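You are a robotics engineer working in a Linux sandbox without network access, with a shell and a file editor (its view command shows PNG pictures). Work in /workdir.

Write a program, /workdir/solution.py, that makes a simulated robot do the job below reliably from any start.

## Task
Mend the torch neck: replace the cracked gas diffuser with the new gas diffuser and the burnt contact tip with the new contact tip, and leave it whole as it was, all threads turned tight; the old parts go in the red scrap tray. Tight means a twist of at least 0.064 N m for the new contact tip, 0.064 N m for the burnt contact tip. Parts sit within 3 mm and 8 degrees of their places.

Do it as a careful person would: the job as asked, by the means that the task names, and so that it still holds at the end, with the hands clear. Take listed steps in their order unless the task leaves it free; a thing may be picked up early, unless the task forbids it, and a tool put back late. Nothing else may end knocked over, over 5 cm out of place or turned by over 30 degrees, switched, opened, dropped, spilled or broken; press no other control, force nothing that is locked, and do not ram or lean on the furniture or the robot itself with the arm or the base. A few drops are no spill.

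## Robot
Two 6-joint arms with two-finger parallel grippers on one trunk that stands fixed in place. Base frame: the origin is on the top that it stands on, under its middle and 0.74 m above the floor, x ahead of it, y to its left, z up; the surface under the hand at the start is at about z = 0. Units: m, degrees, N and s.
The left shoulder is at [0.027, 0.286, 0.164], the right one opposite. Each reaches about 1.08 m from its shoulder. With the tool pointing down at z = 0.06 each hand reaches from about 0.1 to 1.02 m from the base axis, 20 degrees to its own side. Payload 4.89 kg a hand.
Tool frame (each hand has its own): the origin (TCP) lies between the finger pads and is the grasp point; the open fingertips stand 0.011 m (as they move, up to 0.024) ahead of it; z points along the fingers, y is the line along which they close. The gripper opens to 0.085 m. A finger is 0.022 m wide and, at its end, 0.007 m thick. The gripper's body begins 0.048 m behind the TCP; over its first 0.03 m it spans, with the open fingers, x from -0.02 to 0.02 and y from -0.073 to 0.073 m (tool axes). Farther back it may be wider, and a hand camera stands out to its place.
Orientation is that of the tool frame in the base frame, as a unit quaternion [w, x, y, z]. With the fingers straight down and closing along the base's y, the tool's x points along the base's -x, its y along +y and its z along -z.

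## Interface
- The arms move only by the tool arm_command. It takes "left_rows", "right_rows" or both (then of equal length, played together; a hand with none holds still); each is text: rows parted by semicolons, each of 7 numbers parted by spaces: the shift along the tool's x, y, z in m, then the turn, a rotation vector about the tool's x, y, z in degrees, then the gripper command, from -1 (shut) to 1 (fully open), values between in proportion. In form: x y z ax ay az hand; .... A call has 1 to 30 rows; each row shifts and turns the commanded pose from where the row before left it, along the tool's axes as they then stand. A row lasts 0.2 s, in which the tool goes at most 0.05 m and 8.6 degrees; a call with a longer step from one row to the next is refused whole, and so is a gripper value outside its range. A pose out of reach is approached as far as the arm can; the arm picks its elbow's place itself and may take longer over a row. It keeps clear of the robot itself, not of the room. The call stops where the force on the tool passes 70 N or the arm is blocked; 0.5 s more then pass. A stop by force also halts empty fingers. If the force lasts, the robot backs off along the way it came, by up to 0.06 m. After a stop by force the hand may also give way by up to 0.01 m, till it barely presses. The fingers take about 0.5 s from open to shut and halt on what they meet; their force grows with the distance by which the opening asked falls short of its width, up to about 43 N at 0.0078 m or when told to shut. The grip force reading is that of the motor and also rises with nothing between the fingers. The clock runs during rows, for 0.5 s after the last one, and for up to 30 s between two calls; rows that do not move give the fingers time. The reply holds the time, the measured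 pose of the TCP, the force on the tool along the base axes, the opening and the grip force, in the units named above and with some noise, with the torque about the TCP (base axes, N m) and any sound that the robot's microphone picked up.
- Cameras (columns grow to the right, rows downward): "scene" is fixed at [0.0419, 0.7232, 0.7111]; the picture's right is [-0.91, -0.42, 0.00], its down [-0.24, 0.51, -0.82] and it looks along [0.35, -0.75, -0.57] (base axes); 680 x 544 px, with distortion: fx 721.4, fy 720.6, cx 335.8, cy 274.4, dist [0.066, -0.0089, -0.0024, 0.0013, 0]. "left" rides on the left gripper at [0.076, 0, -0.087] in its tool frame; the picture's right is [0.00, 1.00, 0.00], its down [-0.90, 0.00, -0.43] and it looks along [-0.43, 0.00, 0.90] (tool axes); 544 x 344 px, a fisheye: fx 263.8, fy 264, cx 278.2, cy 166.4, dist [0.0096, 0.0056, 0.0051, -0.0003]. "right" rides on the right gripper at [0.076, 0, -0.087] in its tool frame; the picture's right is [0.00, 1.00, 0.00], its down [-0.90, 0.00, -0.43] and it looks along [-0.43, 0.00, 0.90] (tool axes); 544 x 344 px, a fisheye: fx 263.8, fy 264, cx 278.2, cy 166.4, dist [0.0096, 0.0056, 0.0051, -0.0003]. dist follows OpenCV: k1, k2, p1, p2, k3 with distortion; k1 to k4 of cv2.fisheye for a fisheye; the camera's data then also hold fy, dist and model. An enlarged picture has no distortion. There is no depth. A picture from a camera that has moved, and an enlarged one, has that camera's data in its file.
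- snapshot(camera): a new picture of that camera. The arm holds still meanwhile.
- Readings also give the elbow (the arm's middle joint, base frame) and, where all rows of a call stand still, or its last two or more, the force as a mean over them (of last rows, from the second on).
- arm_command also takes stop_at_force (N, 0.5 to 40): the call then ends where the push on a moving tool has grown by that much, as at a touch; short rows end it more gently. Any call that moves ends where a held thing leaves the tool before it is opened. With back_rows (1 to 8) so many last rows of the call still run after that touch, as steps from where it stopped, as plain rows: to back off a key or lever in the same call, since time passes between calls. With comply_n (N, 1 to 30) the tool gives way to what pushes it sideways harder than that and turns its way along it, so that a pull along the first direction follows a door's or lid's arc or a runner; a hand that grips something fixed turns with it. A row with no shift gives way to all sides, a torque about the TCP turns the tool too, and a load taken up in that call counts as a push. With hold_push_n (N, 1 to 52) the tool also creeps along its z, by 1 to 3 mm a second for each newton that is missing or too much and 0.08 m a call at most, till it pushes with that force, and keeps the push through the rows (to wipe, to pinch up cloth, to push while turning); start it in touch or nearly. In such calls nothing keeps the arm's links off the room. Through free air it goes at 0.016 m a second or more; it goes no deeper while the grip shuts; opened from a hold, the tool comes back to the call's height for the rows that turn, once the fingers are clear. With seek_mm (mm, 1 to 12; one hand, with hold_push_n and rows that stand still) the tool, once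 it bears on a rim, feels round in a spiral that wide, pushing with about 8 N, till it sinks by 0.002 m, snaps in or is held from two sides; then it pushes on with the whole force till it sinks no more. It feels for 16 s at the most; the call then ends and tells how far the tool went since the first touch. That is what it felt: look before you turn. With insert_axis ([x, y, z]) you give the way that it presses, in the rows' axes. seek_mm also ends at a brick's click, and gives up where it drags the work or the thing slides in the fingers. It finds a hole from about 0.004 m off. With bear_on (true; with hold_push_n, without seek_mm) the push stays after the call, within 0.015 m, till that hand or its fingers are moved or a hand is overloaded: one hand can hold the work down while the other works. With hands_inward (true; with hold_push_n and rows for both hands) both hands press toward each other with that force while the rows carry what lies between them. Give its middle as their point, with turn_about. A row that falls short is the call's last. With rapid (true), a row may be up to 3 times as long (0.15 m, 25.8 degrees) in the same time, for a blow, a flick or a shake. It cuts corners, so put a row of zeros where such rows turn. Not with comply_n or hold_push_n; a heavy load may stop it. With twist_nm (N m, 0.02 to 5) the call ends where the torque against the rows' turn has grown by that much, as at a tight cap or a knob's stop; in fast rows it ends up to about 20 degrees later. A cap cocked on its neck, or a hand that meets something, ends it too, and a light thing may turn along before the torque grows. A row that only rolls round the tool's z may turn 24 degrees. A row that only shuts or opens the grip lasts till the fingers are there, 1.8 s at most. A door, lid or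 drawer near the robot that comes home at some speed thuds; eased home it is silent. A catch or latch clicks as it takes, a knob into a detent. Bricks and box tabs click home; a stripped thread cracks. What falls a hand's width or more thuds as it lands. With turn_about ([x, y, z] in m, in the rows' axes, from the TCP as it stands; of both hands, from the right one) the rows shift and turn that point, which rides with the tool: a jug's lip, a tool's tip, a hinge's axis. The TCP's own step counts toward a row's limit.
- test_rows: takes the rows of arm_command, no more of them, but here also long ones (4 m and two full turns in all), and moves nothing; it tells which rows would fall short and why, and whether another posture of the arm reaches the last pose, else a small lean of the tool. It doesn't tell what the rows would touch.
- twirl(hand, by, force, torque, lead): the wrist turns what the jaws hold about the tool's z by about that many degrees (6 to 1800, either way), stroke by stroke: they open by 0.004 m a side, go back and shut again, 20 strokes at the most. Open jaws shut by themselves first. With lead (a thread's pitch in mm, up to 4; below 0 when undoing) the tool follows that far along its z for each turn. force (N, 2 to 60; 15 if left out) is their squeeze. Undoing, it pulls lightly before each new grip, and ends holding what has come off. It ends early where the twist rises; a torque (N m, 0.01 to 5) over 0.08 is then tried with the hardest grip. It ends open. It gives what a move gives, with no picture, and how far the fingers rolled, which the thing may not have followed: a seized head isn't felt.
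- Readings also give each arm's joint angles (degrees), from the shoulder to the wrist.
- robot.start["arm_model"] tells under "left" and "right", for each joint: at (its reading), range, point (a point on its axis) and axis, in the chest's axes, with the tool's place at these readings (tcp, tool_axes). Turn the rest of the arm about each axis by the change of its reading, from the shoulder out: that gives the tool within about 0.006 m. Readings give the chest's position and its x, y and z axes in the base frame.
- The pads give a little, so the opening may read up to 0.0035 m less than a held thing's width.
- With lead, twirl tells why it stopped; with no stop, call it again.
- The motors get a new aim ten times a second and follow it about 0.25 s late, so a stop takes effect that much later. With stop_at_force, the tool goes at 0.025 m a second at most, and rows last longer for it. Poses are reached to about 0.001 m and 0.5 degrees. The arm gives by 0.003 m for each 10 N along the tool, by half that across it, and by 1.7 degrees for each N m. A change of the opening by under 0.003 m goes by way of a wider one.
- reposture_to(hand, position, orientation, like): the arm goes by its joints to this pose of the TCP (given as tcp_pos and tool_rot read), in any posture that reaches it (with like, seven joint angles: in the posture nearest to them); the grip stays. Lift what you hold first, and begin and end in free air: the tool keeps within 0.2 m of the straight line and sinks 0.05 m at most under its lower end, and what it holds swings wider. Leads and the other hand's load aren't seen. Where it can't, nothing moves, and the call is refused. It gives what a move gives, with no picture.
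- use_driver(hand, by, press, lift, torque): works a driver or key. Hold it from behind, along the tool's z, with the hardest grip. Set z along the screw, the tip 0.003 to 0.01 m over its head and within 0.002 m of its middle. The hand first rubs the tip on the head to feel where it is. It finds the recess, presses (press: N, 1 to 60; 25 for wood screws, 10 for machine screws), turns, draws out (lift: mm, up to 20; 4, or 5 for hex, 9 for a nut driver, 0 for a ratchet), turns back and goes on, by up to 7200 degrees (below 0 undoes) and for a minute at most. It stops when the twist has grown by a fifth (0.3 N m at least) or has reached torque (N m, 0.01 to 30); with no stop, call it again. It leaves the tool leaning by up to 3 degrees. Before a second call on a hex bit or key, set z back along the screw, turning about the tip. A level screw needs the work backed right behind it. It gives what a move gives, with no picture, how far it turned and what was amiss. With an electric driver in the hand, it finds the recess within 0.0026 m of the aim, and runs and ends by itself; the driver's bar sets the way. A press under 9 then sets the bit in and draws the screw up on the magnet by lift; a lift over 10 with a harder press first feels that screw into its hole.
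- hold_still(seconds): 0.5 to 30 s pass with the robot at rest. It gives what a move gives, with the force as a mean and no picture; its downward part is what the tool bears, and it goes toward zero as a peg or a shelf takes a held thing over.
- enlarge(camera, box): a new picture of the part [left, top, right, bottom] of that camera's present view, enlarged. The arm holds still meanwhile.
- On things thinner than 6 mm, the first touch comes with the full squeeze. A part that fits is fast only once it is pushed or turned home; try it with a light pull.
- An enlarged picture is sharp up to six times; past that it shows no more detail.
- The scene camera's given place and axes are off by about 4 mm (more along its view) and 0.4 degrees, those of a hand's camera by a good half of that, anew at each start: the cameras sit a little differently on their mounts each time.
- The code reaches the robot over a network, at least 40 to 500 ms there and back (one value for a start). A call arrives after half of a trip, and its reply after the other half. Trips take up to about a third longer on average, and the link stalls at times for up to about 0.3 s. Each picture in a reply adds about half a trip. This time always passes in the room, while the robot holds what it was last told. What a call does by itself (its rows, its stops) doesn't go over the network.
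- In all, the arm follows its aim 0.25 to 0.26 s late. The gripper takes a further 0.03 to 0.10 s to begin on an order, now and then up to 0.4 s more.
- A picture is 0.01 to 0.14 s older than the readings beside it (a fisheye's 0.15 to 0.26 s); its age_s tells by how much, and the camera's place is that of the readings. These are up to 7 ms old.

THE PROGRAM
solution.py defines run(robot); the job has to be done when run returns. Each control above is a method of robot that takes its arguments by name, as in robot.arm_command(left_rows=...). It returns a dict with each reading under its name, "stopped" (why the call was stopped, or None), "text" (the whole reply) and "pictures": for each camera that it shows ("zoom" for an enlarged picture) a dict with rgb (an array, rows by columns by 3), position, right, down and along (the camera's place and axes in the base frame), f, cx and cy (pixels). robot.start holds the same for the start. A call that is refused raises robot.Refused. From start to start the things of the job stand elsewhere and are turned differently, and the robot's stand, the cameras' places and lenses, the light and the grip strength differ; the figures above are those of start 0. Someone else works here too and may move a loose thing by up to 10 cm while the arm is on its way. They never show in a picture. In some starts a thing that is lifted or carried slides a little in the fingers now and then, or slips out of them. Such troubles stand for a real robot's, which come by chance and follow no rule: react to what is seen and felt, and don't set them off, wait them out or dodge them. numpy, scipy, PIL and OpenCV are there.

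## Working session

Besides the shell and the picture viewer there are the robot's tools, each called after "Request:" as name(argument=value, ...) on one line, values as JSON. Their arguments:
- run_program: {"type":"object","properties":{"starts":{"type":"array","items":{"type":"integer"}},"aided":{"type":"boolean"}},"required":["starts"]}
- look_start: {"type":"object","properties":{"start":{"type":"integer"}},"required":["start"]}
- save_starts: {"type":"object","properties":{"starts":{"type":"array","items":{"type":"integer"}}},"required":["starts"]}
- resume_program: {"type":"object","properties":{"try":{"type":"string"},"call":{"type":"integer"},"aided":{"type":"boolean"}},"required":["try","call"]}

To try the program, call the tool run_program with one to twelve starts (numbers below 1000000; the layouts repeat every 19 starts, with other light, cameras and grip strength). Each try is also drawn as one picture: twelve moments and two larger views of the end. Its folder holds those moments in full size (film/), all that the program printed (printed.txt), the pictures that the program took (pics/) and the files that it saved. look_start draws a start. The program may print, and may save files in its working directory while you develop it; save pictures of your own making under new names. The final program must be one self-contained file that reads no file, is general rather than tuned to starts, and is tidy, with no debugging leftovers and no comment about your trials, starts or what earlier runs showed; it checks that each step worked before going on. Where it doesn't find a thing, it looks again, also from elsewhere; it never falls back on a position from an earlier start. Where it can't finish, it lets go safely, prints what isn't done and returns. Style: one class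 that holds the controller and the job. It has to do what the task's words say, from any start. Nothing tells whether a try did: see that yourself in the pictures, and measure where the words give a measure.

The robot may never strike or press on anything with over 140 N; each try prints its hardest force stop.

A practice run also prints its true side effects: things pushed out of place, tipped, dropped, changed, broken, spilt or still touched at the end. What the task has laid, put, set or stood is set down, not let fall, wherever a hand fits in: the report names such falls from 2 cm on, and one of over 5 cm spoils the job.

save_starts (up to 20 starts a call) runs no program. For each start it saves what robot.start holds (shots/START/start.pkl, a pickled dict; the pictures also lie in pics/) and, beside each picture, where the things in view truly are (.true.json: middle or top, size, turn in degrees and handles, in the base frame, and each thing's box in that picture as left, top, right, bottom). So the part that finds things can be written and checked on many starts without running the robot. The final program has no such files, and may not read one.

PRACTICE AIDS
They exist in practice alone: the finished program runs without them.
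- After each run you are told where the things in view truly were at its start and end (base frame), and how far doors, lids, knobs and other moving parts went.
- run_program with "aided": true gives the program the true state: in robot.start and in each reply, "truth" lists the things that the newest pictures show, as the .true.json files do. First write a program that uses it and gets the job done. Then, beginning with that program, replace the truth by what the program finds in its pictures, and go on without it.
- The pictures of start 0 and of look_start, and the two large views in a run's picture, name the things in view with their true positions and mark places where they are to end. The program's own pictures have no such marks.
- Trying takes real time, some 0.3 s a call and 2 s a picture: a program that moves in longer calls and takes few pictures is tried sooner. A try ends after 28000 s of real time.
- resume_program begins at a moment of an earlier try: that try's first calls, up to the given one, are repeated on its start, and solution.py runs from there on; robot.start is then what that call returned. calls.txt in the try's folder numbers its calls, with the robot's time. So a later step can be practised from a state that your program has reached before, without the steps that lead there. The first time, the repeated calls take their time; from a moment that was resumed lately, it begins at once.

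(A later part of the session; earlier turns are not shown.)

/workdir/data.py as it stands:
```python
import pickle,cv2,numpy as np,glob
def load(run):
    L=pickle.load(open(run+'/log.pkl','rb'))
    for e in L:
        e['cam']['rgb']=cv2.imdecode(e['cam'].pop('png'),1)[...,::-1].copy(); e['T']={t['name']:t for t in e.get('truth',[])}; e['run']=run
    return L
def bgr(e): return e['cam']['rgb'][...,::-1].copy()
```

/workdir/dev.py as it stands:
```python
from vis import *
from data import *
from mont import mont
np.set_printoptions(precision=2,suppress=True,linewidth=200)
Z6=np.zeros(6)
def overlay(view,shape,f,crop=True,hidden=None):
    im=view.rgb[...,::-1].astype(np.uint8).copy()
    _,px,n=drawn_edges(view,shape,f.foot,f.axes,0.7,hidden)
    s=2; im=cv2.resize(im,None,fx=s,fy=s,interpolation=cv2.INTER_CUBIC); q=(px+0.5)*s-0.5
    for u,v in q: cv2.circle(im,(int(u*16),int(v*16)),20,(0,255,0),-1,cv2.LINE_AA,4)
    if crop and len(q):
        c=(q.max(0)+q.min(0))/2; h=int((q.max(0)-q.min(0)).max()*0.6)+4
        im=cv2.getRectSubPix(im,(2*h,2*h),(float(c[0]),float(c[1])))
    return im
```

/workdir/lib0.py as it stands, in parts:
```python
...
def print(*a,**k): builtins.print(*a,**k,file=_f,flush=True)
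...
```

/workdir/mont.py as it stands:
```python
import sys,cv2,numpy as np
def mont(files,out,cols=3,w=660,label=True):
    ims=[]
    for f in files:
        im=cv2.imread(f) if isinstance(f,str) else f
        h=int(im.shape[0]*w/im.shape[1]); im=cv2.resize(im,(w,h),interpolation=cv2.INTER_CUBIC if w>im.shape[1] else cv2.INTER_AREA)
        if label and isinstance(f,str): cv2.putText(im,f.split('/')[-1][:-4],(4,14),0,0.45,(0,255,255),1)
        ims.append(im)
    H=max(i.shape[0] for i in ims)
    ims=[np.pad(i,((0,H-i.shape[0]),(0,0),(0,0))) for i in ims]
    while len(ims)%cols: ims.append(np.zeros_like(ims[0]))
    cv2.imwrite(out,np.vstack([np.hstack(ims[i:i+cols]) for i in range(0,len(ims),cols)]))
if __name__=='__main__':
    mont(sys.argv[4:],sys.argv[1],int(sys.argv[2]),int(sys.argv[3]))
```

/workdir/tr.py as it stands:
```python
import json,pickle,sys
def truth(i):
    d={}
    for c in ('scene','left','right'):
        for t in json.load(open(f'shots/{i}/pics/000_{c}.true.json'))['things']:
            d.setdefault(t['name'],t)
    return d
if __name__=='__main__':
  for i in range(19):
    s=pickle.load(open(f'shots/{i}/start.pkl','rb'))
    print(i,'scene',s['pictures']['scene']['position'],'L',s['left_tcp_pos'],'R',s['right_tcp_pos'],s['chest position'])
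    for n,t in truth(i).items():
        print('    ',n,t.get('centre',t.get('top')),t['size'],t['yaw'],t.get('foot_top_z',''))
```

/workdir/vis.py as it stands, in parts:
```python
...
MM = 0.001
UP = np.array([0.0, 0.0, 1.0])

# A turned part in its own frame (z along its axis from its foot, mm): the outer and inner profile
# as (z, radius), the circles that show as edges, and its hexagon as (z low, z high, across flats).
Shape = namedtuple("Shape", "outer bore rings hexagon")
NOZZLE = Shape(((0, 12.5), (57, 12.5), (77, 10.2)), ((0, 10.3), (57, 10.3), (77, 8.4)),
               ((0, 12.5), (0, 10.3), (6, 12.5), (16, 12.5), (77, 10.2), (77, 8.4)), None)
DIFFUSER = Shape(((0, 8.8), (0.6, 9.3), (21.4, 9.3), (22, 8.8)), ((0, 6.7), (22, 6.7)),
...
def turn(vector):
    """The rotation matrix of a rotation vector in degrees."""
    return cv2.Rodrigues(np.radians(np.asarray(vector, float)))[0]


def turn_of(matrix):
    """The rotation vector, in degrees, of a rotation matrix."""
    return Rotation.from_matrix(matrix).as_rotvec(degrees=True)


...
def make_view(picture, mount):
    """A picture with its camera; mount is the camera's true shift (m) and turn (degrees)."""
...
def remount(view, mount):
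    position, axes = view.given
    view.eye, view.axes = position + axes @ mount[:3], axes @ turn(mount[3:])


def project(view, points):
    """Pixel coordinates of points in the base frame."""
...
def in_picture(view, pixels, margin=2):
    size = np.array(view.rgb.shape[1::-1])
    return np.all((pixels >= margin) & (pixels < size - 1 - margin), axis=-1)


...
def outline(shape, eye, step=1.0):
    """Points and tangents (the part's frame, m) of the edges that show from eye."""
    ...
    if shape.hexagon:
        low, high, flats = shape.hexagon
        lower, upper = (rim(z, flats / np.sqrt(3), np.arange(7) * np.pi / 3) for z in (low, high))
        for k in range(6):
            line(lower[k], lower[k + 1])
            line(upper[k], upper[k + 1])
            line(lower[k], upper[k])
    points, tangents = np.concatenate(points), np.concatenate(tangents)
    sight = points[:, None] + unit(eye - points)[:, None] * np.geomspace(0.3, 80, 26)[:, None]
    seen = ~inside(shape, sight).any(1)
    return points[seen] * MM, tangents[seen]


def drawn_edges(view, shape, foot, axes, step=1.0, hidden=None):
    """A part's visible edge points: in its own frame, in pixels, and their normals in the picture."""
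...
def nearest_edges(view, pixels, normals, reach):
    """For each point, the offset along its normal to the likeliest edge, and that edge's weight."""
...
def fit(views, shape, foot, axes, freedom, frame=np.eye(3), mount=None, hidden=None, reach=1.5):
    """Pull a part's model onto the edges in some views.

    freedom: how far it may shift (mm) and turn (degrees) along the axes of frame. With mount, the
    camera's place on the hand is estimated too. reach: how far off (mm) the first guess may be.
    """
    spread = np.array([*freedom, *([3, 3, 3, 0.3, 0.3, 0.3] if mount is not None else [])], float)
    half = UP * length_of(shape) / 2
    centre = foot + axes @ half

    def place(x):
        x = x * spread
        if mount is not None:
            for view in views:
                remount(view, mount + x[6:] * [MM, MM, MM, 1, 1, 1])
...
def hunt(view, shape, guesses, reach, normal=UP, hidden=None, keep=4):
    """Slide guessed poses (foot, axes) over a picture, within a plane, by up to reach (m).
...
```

View /workdir/pics/a.png

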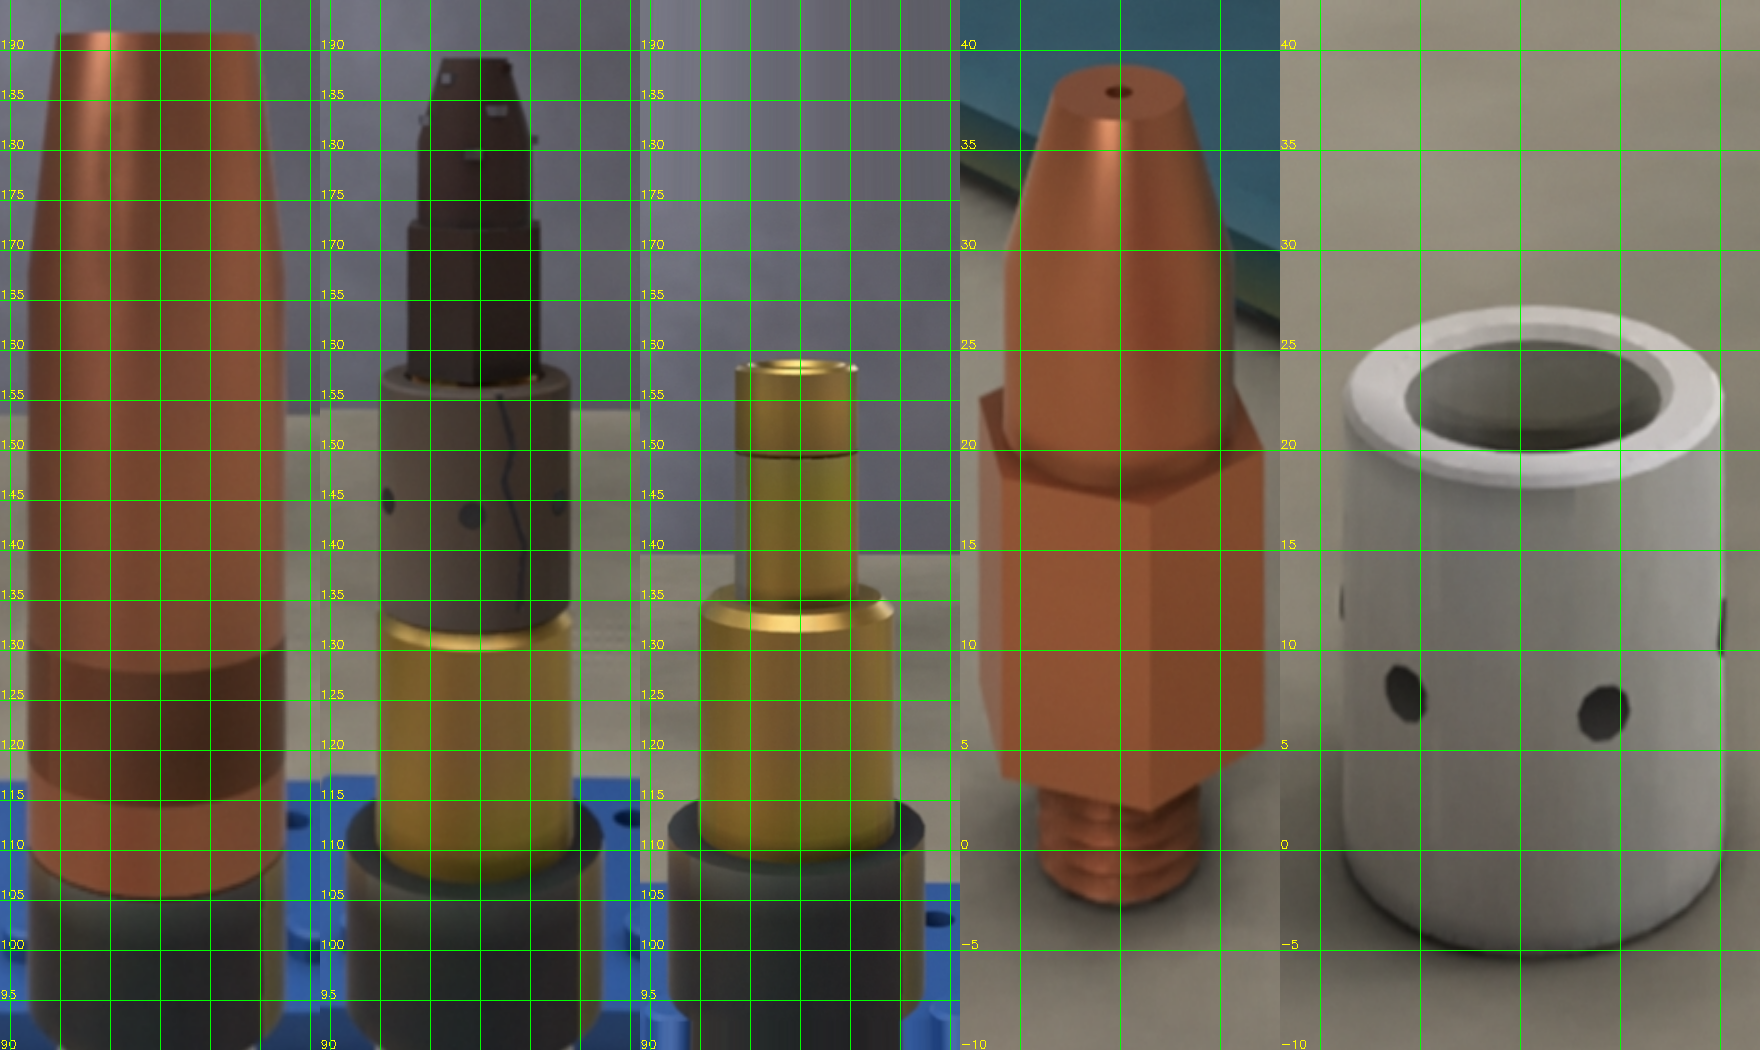

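View /workdir/pics/b.png

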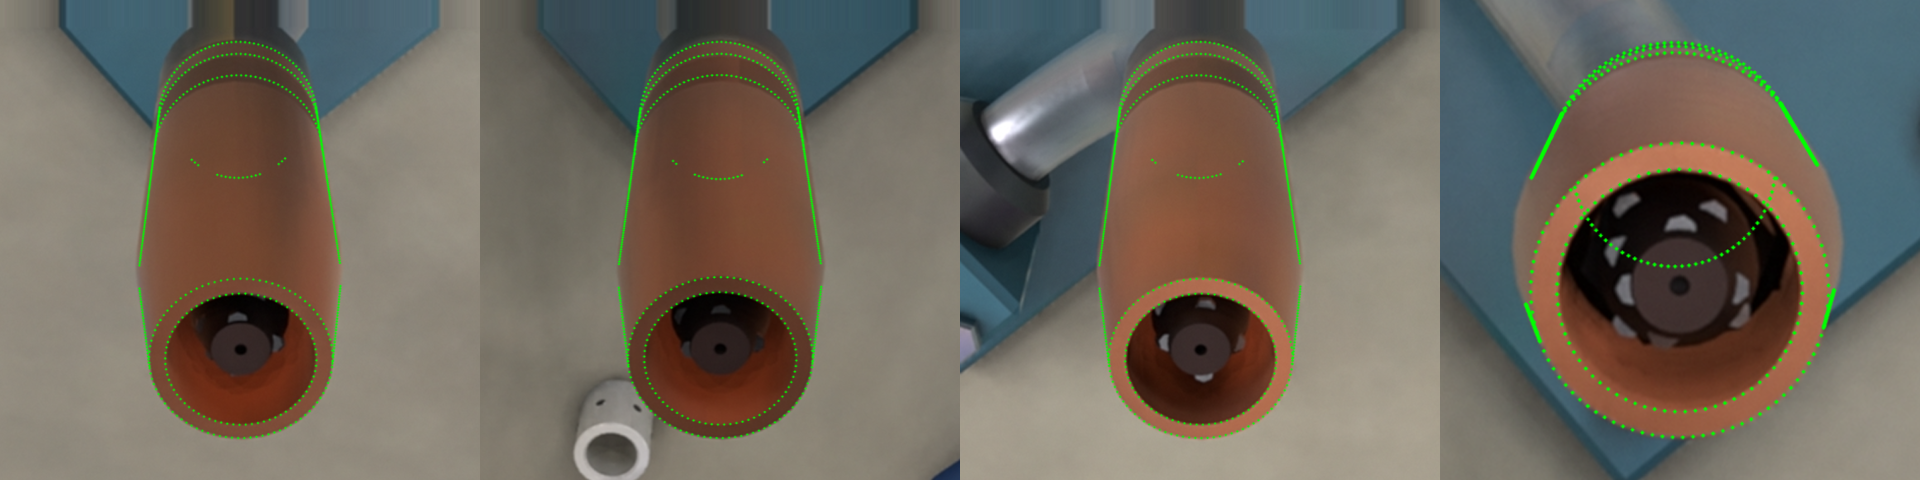

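```bash
cd /workdir; python3 - <<'E'
s=open('vis.py').read()
s=s.replace("np.geomspace(0.3, 80, 26)[:, None]","SIGHT[:, None]")
s=s.replace("UP = np.array([0.0, 0.0, 1.0])\n","UP = np.array([0.0, 0.0, 1.0])\nSIGHT = np.r_[0.3, 0.6, np.arange(1.0, 12), np.arange(12, 80, 2.5)]\n")
s=s.replace("""NOZZLE = Shape(((0, 12.5), (57, 12.5), (77, 10.2)), ((0, 10.3), (57, 10.3), (77, 8.4)),
               ((0, 12.5), (0, 10.3), (6, 12.5), (16, 12.5), (77, 10.2), (77, 8.4)), None)""","""NOZZLE = Shape(((0, 12.5), (55, 12.5), (77, 10.0)), ((0, 10.0), (55, 10.0), (77, 8.0)),
               ((0, 12.5), (8, 12.5), (20, 12.5), (77, 10.0), (77, 8.0)), None)""")
open('vis.py','w').write(s)
E
cat > t4.py <<'E'
from dev import *
from scipy.optimize import least_squares
L=load('runs/015_start0'); T={e['tag']:e for e in L}
print({k:v for k,v in L[0]['cam'].items() if k!='rgb'})
def noz(p):
    zt,rt,ri,b0,b1,R=p
    return Shape(((0,R),(zt,R),(77,rt)),((0,10),(55,10),(77,ri)),((0,R),(b0,R),(b1,R),(77,rt),(77,ri)),None)
def ptsof(shape,eye):
    return outline(shape,eye,0.7)
E
cat >> t4.py <<'E'
def dimfit(groups,mk,p0,psig,iters=5,verbose=True,win=1.0):
    "groups: list of dict(views,foot,axes,free(6),mount index)"
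    p0=np.array(p0,float); nm=max(g['m'] for g in groups)+1
    x=np.zeros(len(p0)+6*nm+6*len(groups))
    def unpack(x):
        p=p0+x[:len(p0)]*psig; M=x[len(p0):len(p0)+6*nm].reshape(nm,6)*[2e-3,2e-3,2e-3,.25,.25,.25]; G=x[len(p0)+6*nm:].reshape(-1,6)
        return p,M,G
    def curves(x):
        p,M,G=unpack(x); sh=mk(p); out=[]
        for g,d in zip(groups,G):
            d=d*g['free']; foot=g['foot']+d[:3]*MM; ax=turn(d[3:])@g['axes']
            for v in g['views']:
                remount(v,g.get('m0',Z6)+M[g['m']]); out.append((v,sh,foot,ax))
        return out
    from scipy.spatial import cKDTree
    for it in range(iters):
        obs=[]
        for v,sh,foot,ax in curves(x):
            _,px,n=drawn_edges(v,sh,foot,ax,0.7); sc=v.focal[0]*MM/((foot-v.eye)@v.axes[:,2])
            o,w=nearest_edges(v,px,n,max(2,win*sc*0.7**it)); obs.append((px+n*o[:,None],w,n))
        def res(x):
            r=[]
            for (v,sh,foot,ax),(e,w,n0) in zip(curves(x),obs):
                _,px,n=drawn_edges(v,sh,foot,ax,0.35); _,i=cKDTree(np.c_[px,0*px]).query(np.c_[e,0*e]); r.append(((px[i]-e)*n[i]).sum(1)*np.sign((n[i]*n0).sum(1))*np.sqrt(w))
            return np.concatenate(r)
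        for k in range(2):
            r=res(x); J=np.column_stack([np.clip((res(x+0.01*d)-r)/0.01,-60,60) for d in np.eye(len(x))]); W=1/(1+(r/1.2)**2)**2
            x=x-np.linalg.solve((J.T*W)@J+np.eye(len(x)),(J.T*W)@r+x)
        p,M,G=unpack(x)
        if verbose: print(it,'p',p,'M',M*[1e3,1e3,1e3,1,1,1],'G',[(d*g['free']).round(2).tolist() for d,g in zip(G,groups)],'med',np.median(abs(r)))
    return x,curves(x),unpack(x)
if __name__=='__main__':
    V=[make_view(e['cam'],Z6) for e in L if e['tag'] in('calib','side nozzle')]
    foot=np.array([.275,.05,.113]); px=[]
    for v in V:
        g=hunt(v,NOZZLE,[(foot,np.eye(3))],0.008,normal=v.axes[:,2])
        f=fit([v],NOZZLE,*g[0],[3,3,3,.5,.5,.01],reach=1.0); px.append(project(v,f.foot+np.array([[0,0,.077],[0,0,0]])@f.axes.T)); print((f.foot-foot)*1000,f.support)
    def res(x):
        out=[]
        for v,p in zip(V,px):
            remount(v,x[:6]*[MM,MM,MM,1,1,1]); out+=list((project(v,foot+x[6:]*MM+[0,0,.077])-p[0]))
        return np.r_[out,x/[2,2,2,.25,.25,.25,3,3,.5]]
    r=least_squares(res,np.zeros(9)); print(r.x,r.fun); m=r.x[:6]*[MM,MM,MM,1,1,1]
    x,cv,(p,M,G)=dimfit([dict(views=V,foot=foot+r.x[6:]*MM,axes=np.eye(3),free=np.array([2,2,2,1,1,0.01]),m=0,m0=m)],noz,[55,10,8,8,20,12.5],np.array([3,.5,.5,1,1,.05]))
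    print((m+M[0])*[1e3,1e3,1e3,1,1,1])
    mont([overlay(v,sh,SimpleNamespace(foot=f,axes=a)) for v,sh,f,a in cv],'pics/a.png',5,390)
E
time python3 t4.py
```

```text
{'position': array([0.33, 0.  , 0.33]), 'right': array([-0.64, -0.77, -0.  ]), 'down': array([-0.69,  0.58,  0.43]), 'along': array([-0.33,  0.28, -0.9 ]), 'f': 1144.6, 'cx': 267.9, 'cy': 199.4, 'age_s': 0.23}
[ 0.7  -2.28  1.51] 0.6003014900456697
[-1.75 -1.95  1.33] 0.6030989738319305
[-1.72  0.35  1.88] 0.6448198193973553
[-1.38 -1.74  1.68] 0.7114090940598614
[-0.73 -2.57 -0.41] 0.6371281509055197
[-0.44  0.19 -1.22 -0.02 -0.02 -0.04 -0.45 -1.    0.21] [-0.   -0.13 -0.16 -0.59 -0.04 -0.14  0.03  0.68  0.28  0.32 -0.22  0.1  -0.61 -0.08 -0.09 -0.16 -0.15 -0.33  0.42]
0 p [53.88 10.01  8.13  7.45 19.27 12.6 ] M [[ 0.02  0.08  0.88 -0.02 -0.   -0.02]] G [[0.04, 0.03, 0.29, -0.01, -0.02, 0.0]] med 0.5792934359628129
1 p [53.51  9.96  8.09  6.94 19.13 12.59] M [[ 0.01  0.21  1.49 -0.04  0.01 -0.06]] G [[0.09, 0.0, 0.58, -0.05, -0.05, 0.0]] med 0.41309349588564226
2 p [52.93  9.92  8.06  6.97 19.13 12.61] M [[ 0.03  0.26  2.01 -0.05  0.01  0.05]] G [[0.09, -0.01, 0.75, -0.07, -0.05, 0.0]] med 0.35939397065796286
3 p [52.92  9.89  8.04  7.02 19.13 12.61] M [[ 0.05  0.28  2.26 -0.07  0.01  0.16]] G [[0.05, -0.02, 0.85, -0.09, -0.03, 0.0]] med 0.2806568445087553
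4 p [52.98  9.86  8.02  7.2  19.25 12.57] M [[ 0.05  0.29  2.83 -0.07  0.02  0.21]] G [[0.03, -0.01, 0.8, -0.09, -0.01, -0.0]] med 0.25150045369552865
[-0.39  0.48  1.61 -0.09 -0.    0.17]
real	0m9.920s
user	0m9.930s
sys	0m0.228s
```

View /workdir/pics/a.png

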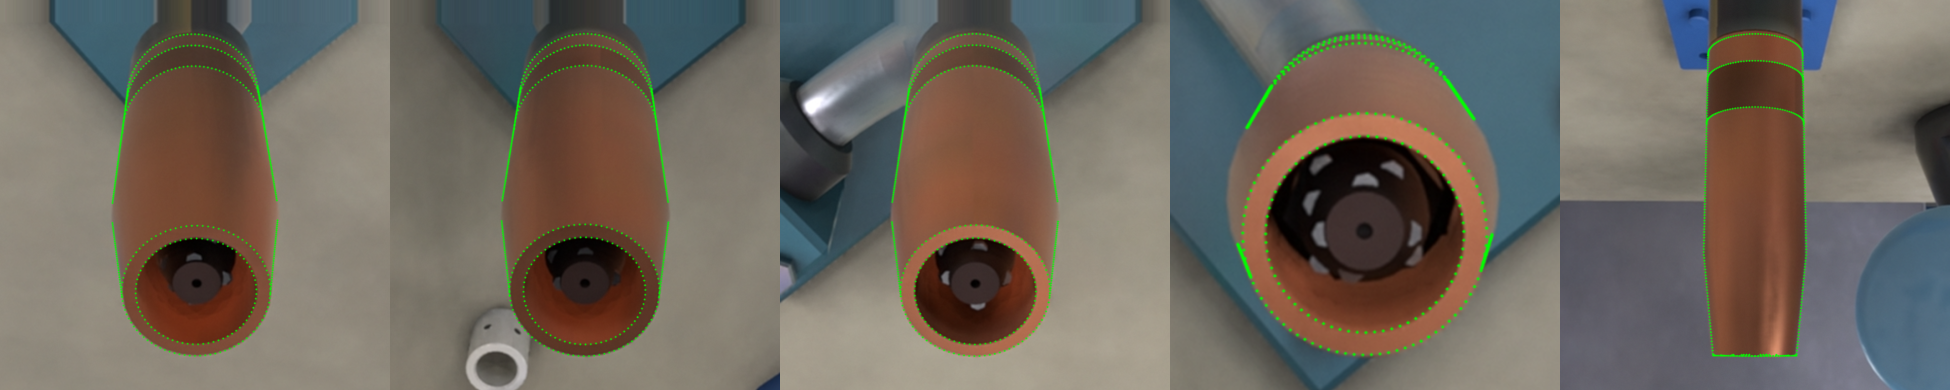

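```bash
cd /workdir; cat > t5.py <<'E'
from t4 import *
import pickle
NZ=noz([53,9.87,8.0,7.2,19.2,12.55])
def dif(p):
    R,Ro,Ri,Rb,L=p
    return Shape(((0,Ro),(0.5,R),(L-0.5,R),(L,Ro)),((0,Ri),(0.6,Rb),(L-0.6,Rb),(L,Ri)),((0.5,R),(0,Ri),(L-.5,R),(L-0.6,Rb)),None)
def tip(p):
    rs,h0,h1,af,r,zc,rt,L=p
    return Shape(((0,rs),(h0,rs),(h0,r),(zc,r),(L,rt)),((0,0),(L,0)),((0,rs),(h1,r),(L,rt),(L,0.65)),(h0,h1,af))
def stem(p):
    Rc,Rb,zb,Rs,zl,L,ri=p
    return Shape(((-18,Rc),(0,Rc),(0,Rb),(zb,Rb),(zb+1,Rb-1.1),(zb+1,Rs),(L,Rs)),((-18,0),(L-8,0),(L-8,4),(L-1,4),(L,ri)),((0,Rc),(0,Rb),(zb,Rb),(zl,Rs),(L,Rs),(L-0.7,ri)),None)
def calib(V,foot):
    px=[]
    for v in V:
        g=hunt(v,NZ,[(foot,np.eye(3))],0.008,normal=v.axes[:,2])
        f=fit([v],NZ,*g[0],[3,3,3,.5,.5,.01],reach=1.0); px.append(project(v,f.foot+f.axes@[0,0,.077]))
    def res(x):
        out=[]
        for v,p in zip(V,px):
            remount(v,x[:6]*[MM,MM,MM,1,1,1]); out+=list((project(v,foot+x[6:]*MM+[0,0,.077])-p))
        return np.r_[out,x/[2,2,2,.25,.25,.25,3,3,3]]
    r=least_squares(res,np.zeros(9)); m=r.x[:6]*[MM,MM,MM,1,1,1]
    f=fit(V,NZ,foot+r.x[6:]*MM,np.eye(3),[3,3,3,1,1,.01],mount=m,reach=0.8)
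    return f,r.x
if __name__=='__main__':
    out={}
    for run in ['015_start0']+[f'011_start{r}' for r in (100,101,102,104,106,107)]:
        L=load('runs/'+run); c=[e for e in L if e['tag'] in('calib','side nozzle')]
        V=[make_view(e['cam'],Z6) for e in c]; foot=np.array([*c[0]['T']['gas nozzle']['centre'][:2],.113])
        f,x=calib(V,foot); print(run,x,'|',f.mount*[1e3,1e3,1e3,1,1,1],(f.foot-foot)*1000,turn_of(f.axes),np.array(f.each)); out[run]=(f.mount,f.foot)
    pickle.dump(out,open('mounts.pkl','wb'))
E
time python3 t5.py
```

```text
{'position': array([0.33, 0.  , 0.33]), 'right': array([-0.64, -0.77, -0.  ]), 'down': array([-0.69,  0.58,  0.43]), 'along': array([-0.33,  0.28, -0.9 ]), 'f': 1144.6, 'cx': 267.9, 'cy': 199.4, 'age_s': 0.23}
015_start0 [-0.44  0.57  1.08 -0.01 -0.02 -0.02 -0.42 -0.94  0.86] | [-0.87  0.24  1.72 -0.16  0.15  0.07] [-0.46 -0.97  0.93] [-0.03  0.02 -0.  ] [0.64 0.67 0.72 0.73 0.63]
011_start100 [ 0.29  1.75 -0.3  -0.07  0.03  0.01 -0.52 -0.64  0.01] | [-0.18  1.49 -1.76 -0.18  0.2  -0.14] [-0.52 -0.66  0.37] [-0.03  0.05  0.  ] [0.68 0.39 0.7  0.78]
011_start101 [ 0.29 -1.6  -0.01  0.07  0.01 -0.   -0.66 -0.25  1.43] | [-0.41 -2.39 -4.03 -0.11  0.27 -0.01] [-0.73 -0.22  1.42] [ 0.03  0.04 -0.  ] [0.71 0.69 0.71 0.74]
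011_start102 [ 0.42 -1.42 -0.04  0.06  0.02 -0.   -0.47  0.4   0.85] | [ 1.08 -2.08 -3.88 -0.06 -0.21  0.05] [-0.49  0.29  0.71] [-0.06  0.   -0.  ] [0.71 0.56 0.64 0.72]
011_start104 [ 1.73 -1.76 -0.25  0.08  0.08 -0.04  0.87 -1.22  0.89] | [ 1.72 -3.59 -8.98 -0.38  0.19 -0.09] [ 0.72 -0.64 -0.23] [ 0.08 -0.05 -0.  ] [0.63 0.44 0.67 0.67]
011_start106 [ 0.94  0.04 -0.2  -0.01  0.04  0.    0.71 -0.16  1.07] | [ 1.13 -0.31 -3.18 -0.13 -0.01  0.33] [ 0.64 -0.21  1.61] [-0.11  0.08 -0.  ] [0.67 0.33 0.66 0.73]
011_start107 [ 0.08  1.96 -0.13 -0.08  0.01 -0.   -0.31  0.83  0.59] | [ 1.1   2.14  0.01 -0.03 -0.34  0.49] [-0.39  0.87  0.68] [ 0.03  0.05 -0.  ] [0.64 0.66 0.66 0.68]
real	0m10.853s
user	0m10.467s
sys	0m0.431s
```

```bash
cd /workdir; sed -i 's/^print({k:v for k,v in L\[0\].*$//' t4.py; sed -i 's/\[3, 3, 3, 0.3, 0.3, 0.3\]/[2.5, 2.5, 5, 0.3, 0.3, 0.3]/' vis.py; cat > t6.py <<'E'
from t5 import *
import sys
MT=pickle.load(open('mounts.pkl','rb'))
which=sys.argv[1]
cfg={'dif':(dif,[9.45,9.0,7.1,6.5,22],[.3,.3,.3,.3,.4],{'side new diffuser':'new gas diffuser','near new gas diffuser':'new gas diffuser','seated diffuser':.135}),
'tip':(tip,[4,6,20,13,5.7,29,3.25,37],[.2,.5,.7,.2,.3,1,.3,.4],{'side new tip':'new contact tip','near new contact tip':'new contact tip'}),
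'stem':(stem,[12.5,9.5,21,6,37,44.3,5],[.1,.2,.5,.2,1,.7,.3],{'side stem':.113,'stem':.113})}[which]
mk,p0,ps,tags=cfg; groups=[]; k=0
for run in ['015_start0']+[f'011_start{r}' for r in (101,104,107,106,102)]:
    L=load('runs/'+run); m,foot0=MT[run]; used=False
    for e in L:
        if e['tag'] in tags:
            t=tags[e['tag']]; ax=np.eye(3)
            if isinstance(t,str):
                c=e['T'][t]; foot=np.array([*c['centre'][:2],c['foot_top_z'][0]+0.0005]); ax=turn([0,0,c['yaw']])
            else: foot=foot0+[0,0,t-.113]
            v=make_view(e['cam'],m); 
            if not in_picture(v,project(v,foot+[0,0,.01]),60): continue
            sh=mk(np.array(p0,float))
            g=hunt(v,sh,[(foot,ax)],0.004); f=fit([v],sh,*g[0],[1,1,.5,.1,.1,3 if which=='tip' else .01],reach=.7)
            print(run,e['tag'],(f.foot-foot)*1000,f.support)
            if f.support>0.4: groups.append(dict(views=[v],foot=f.foot,axes=f.axes,free=np.array([.5,.5,.05,.05,.05,2 if which=='tip' else .01]),m=0,m0=m))
import t4
x,cv,(p,M,G)=dimfit(groups,mk,p0,np.array(ps),verbose=False,win=.6); print(p,M*[1e3,1e3,1e3,1,1,1])
mont([overlay(v,sh,SimpleNamespace(foot=f,axes=a)) for v,sh,f,a in cv[:5]],f'pics/{which}.png',5,390)
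E
for w in dif tip stem; do python3 t6.py $w; done; python3 mont.py pics/a.png 1 1950 pics/dif.png pics/tip.png pics/stem.png
```

```text
015_start0 side new diffuser [ 0.03 -2.29 -0.37] 0.6208724372326319
011_start101 seated diffuser [ 0.82  0.17 -1.17] 0.7239929237247158
011_start104 near new gas diffuser [ 0.25 -0.52 -1.63] 0.7369173006326399
011_start104 seated diffuser [ 0.27  0.   -0.7 ] 0.7040912994746424
011_start107 near new gas diffuser [-0.05  0.4  -1.06] 0.6728690878970269
011_start107 seated diffuser [ 0.6   0.06 -1.08] 0.7492366493113864
011_start106 near new gas diffuser [ 1.29 -0.77 -0.06] 0.7527224052117206
011_start106 seated diffuser [-0.23 -0.06 -1.34] 0.7229175734380999
011_start102 near new gas diffuser [-0.15 -0.3  -1.79] 0.5716882225390043
[ 9.39  9.    7.1   6.36 22.06] [[ 0.04  0.08  0.68  0.01 -0.    0.05]]
015_start0 side new tip [ 1.57  1.54 -0.73] 0.5969847334365929
011_start101 near new contact tip [ 0.47 -0.48 -0.84] 0.5750627804574332
011_start104 near new contact tip [-0.1  -0.25 -1.69] 0.5332678323033605
011_start107 near new contact tip [ 1.25  0.67 -1.14] 0.6076332327018998
011_start106 near new contact tip [ 0.8  -1.12 -1.12] 0.5583084586708095
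[ 3.98  6.08 20.48 12.89  5.68 28.52  3.24 36.78] [[ 0.05  0.04  0.94  0.03  0.   -0.01]]
015_start0 side stem [ 0.09  0.05 -0.69] 0.6214182739091009
011_start101 stem [-0.33 -0.13  0.3 ] 0.7479315151236854
011_start104 stem [-0.39  0.25  0.34] 0.6802132778938208
011_start107 stem [-0.25  0.1   0.38] 0.7425956841918264
011_start106 stem [-0.57  0.05  0.33] 0.7479748926805995
011_start102 stem [-0.14  0.01  1.04] 0.7195097573053683
[12.51  9.52 21.15  5.99 37.01 44.4   5.  ] [[ 0.05  0.05 -0.2   0.01 -0.01 -0.02]]
```

View /workdir/pics/a.png

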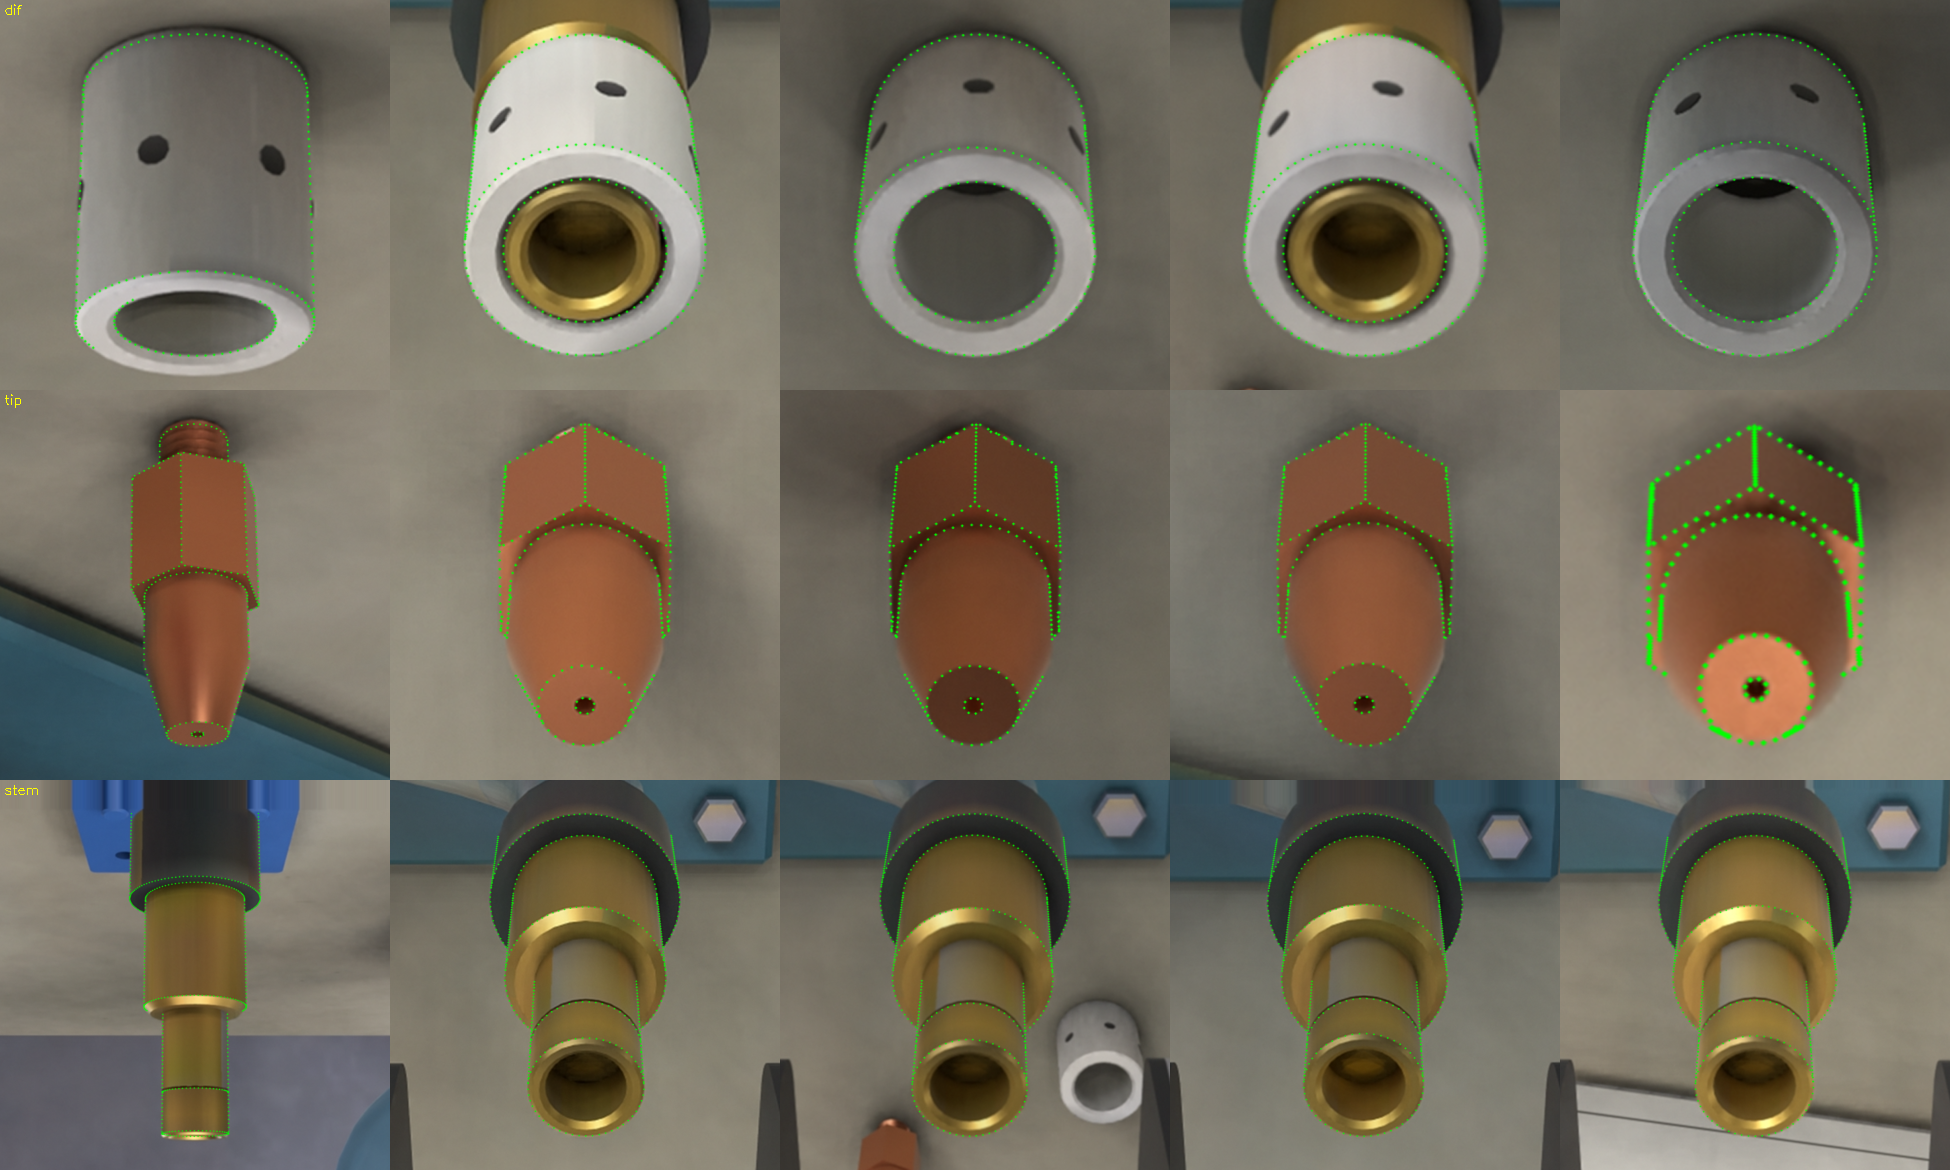

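```bash
cd /workdir; cat e9.py | head -60; cat > t2.py <<'E'
from dev import *
ims=[]
for r in (100,102,104,106):
    L=load(f'runs/011_start{r}'); ims+=[bgr(e) for e in L if e['tag']=='survey']
mont(ims,'pics/a.png',3,640)
E
python3 t2.py; python3 - <<'E'
import sys; sys.path.insert(0,'/workdir')
import os; os.chdir('/workdir')
from tr import truth
import numpy as np
for i in range(19):
    T=truth(i)
    if 'leaflet' not in T: print(i,'no leaflet',list(T)); continue
    l=T['leaflet']; a=np.radians(l['yaw']+90); n=np.array([np.cos(a),np.sin(a)]); c=np.array(l['centre'][:2]); t=np.array([-n[1],n[0]])
    s=''
    for k in ('new gas diffuser','new contact tip','red scrap tray','gas nozzle'):
        if k in T:
            p=np.array(T[k].get('centre',T[k].get('top'))[:2]); s+=' %s %s d%.3f t%.2f |'%(k[4:9],p,(c-p)@n-0.0965,(p-c)@t)
    print(i,c,l['yaw'],s)
E
```

```text
def G(w): return w/0.0425-1
def run(robot):
    b=B(robot); h='right'; b.show(h,'start',robot.start); b.truth(robot.start,['new con'])
    b.grip(h,-1)
    for i in range(14):
        o=b.call('arm_command',right_rows='0 0 0 0 0 0.5 -1;'+';'.join(['0 0 0 0 0 0 -1']*8)); b.show(h,'roll',o); b.truth(o,['new con'] if i%3==0 else [])
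    for i in range(6):
        o=b.call('arm_command',right_rows='0 0 0 0 0 3 -1;'+';'.join(['0 0 0 0 0 0 -1']*8)); b.show(h,'roll',o); b.truth(o,['new con'] if i%3==0 else [])
    b.grip(h,G(0.03)); b.sync(h); p=b.pose(h)[0]; b.move(h,p+[0,0,0.05]); b.quiet=True
    rng=np.random.default_rng(0)
    for mode in ('one','slow','pad','dither'):
        out=[]
        for k in range(8):
            tgt=p+[0,0,0.05]+rng.normal(0,0.003,3); b.sync(h); b.move(h,tgt); seq=[]
            for i in range(5):
                P,R=b.pose(h); e=tgt-P; seq.append(np.linalg.norm(e[:2])*1000); d=R.T@e
                rows={'one':[[*d,0,0,0,0]],'slow':[[*d/5,0,0,0,0]]*5,'pad':[[*d*0.6,0,0,0,0]]+[[0]*7]*3,'dither':[[*(d+[0,0,-0.003]),0,0,0,0],[0,0,0,0,0,0,0]]+[[0,0,0.001,0,0,0,0]]*3}[mode]
                b.call('arm_command',right_rows=b.txt(rows))
            seq.append(np.linalg.norm((tgt-b.pose(h)[0])[:2])*1000); out.append(seq)
        print(mode,'mean',f1(np.mean(out,0),2),'best so far',f1(np.minimum.accumulate(out,1).mean(0),2))
0 [0.576 0.067] -107.0  gas d [0.372 0.123] d0.115 t-0.01 | conta [ 0.192 -0.014] d0.247 t-0.19 | scrap [ 0.175 -0.141] d0.226 t-0.32 | nozzl [0.275 0.05 ] d0.186 t-0.10 |
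1 [0.51 0.03] -95.0  gas d [0.347 0.031] d0.066 t-0.01 | conta [0.104 0.135] d0.317 t0.07 | scrap [ 0.368 -0.273] d0.019 t-0.31 | nozzl [ 0.275 -0.05 ] d0.131 t-0.10 |
2 [ 0.476 -0.009] -92.0  gas d [0.208 0.117] d0.176 t0.12 | conta [0.094 0.065] d0.288 t0.06 | scrap [ 0.095 -0.163] d0.279 t-0.17 | nozzl [0.225 0.05 ] d0.156 t0.05 |
3 [0.434 0.012] -93.0  gas d [ 0.15  -0.001] d0.186 t-0.03 | conta [0.222 0.025] d0.116 t0.00 | scrap [ 0.257 -0.312] d0.063 t-0.33 | nozzl [ 0.225 -0.05 ] d0.109 t-0.07 |
4 [0.49  0.085] -97.0  gas d [0.25  0.054] d0.138 t-0.06 | conta [0.197 0.15 ] d0.202 t0.03 | scrap [ 0.162 -0.199] d0.194 t-0.32 | nozzl [0.275 0.05 ] d0.113 t-0.06 |
5 [0.513 0.014] -94.0  gas d [0.153 0.123] d0.270 t0.08 | conta [0.117 0.147] d0.308 t0.11 | scrap [ 0.158 -0.256] d0.239 t-0.29 | nozzl [0.225 0.   ] d0.190 t-0.03 |
6 [ 0.552 -0.101] -85.0  gas d [0.341 0.187] d0.089 t0.31 | conta [ 0.127 -0.059] d0.323 t0.08 | scrap [ 0.236 -0.235] d0.230 t-0.11 | nozzl [0.275 0.   ] d0.171 t0.12 |
7 [ 0.539 -0.132] -70.0  gas d [0.204 0.135] d0.127 t0.37 | conta [ 0.346 -0.016] d0.045 t0.18 | scrap [ 0.22  -0.206] d0.229 t0.04 | nozzl [0.275 0.   ] d0.106 t0.21 |
8 [0.572 0.023] -109.0  gas d [0.261 0.148] d0.238 t0.02 | conta [0.277 0.067] d0.197 t-0.05 | scrap [ 0.213 -0.243] d0.156 t-0.37 | nozzl [0.275 0.   ] d0.177 t-0.12 |
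9 [0.63  0.109] -93.0  gas d [0.364 0.126] d0.170 t0.00 | conta [0.391 0.079] d0.141 t-0.04 | scrap [ 0.313 -0.139] d0.207 t-0.26 | nozzl [0.275 0.1  ] d0.258 t-0.03 |
10 [0.564 0.011] -72.0  gas d [0.165 0.044] d0.273 t0.15 | conta [0.041 0.242] d0.330 t0.38 | scrap [ 0.248 -0.223] d0.276 t-0.12 | nozzl [0.225 0.05 ] d0.214 t0.14 |
11 [0.445 0.072] -100.0  gas d [0.116 0.081] d0.229 t-0.05 | conta [0.26 0.28] d0.122 t0.17 | scrap [ 0.35  -0.265] d-0.061 t-0.35 | nozzl [ 0.225 -0.05 ] d0.099 t-0.16 |
12 [ 0.605 -0.114] -78.0  gas d [0.357 0.124] d0.097 t0.28 | conta [ 0.202 -0.008] d0.276 t0.19 | scrap [ 0.137 -0.166] d0.372 t0.05 | nozzl [0.275 0.   ] d0.203 t0.18 |
13 [ 0.516 -0.101] -92.0  gas d [0.343 0.128] d0.084 t0.22 | conta [0.299 0.056] d0.126 t0.15 | scrap [ 0.208 -0.29 ] d0.205 t-0.20 | nozzl [ 0.275 -0.05 ] d0.146 t0.04 |
14 [0.519 0.116] -104.0  gas d [0.066 0.163] d0.354 t-0.06 | conta [0.275 0.309] d0.187 t0.13 | scrap [0.308 0.104] d0.105 t-0.06 | nozzl [0.175 0.1  ] d0.233 t-0.10 |
15 [ 0.534 -0.067] -108.0  gas d [0.208 0.181] d0.290 t0.14 | conta [0.305 0.082] d0.167 t0.07 | scrap [ 0.238 -0.224] d0.136 t-0.24 | nozzl [0.225 0.   ] d0.218 t-0.03 |
16 [0.513 0.023] -93.0  gas d [0.323 0.259] d0.106 t0.23 | conta [ 0.167 -0.029] d0.246 t-0.07 | scrap [ 0.19  -0.264] d0.211 t-0.30 | nozzl [0.275 0.   ] d0.140 t-0.04 |
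17 [0.501 0.155] -96.0  gas d [0.191 0.173] d0.214 t-0.01 | conta [0.301 0.176] d0.105 t-0.00 | scrap [ 0.284 -0.167] d0.086 t-0.34 | nozzl [0.275 0.1  ] d0.123 t-0.08 |
18 [0.543 0.046] -93.0  gas d [0.296 0.282] d0.163 t0.22 | conta [0.182 0.068] d0.265 t0.00 | scrap [ 0.327 -0.125] d0.110 t-0.18 | nozzl [0.275 0.1  ] d0.174 t0.04 |
```

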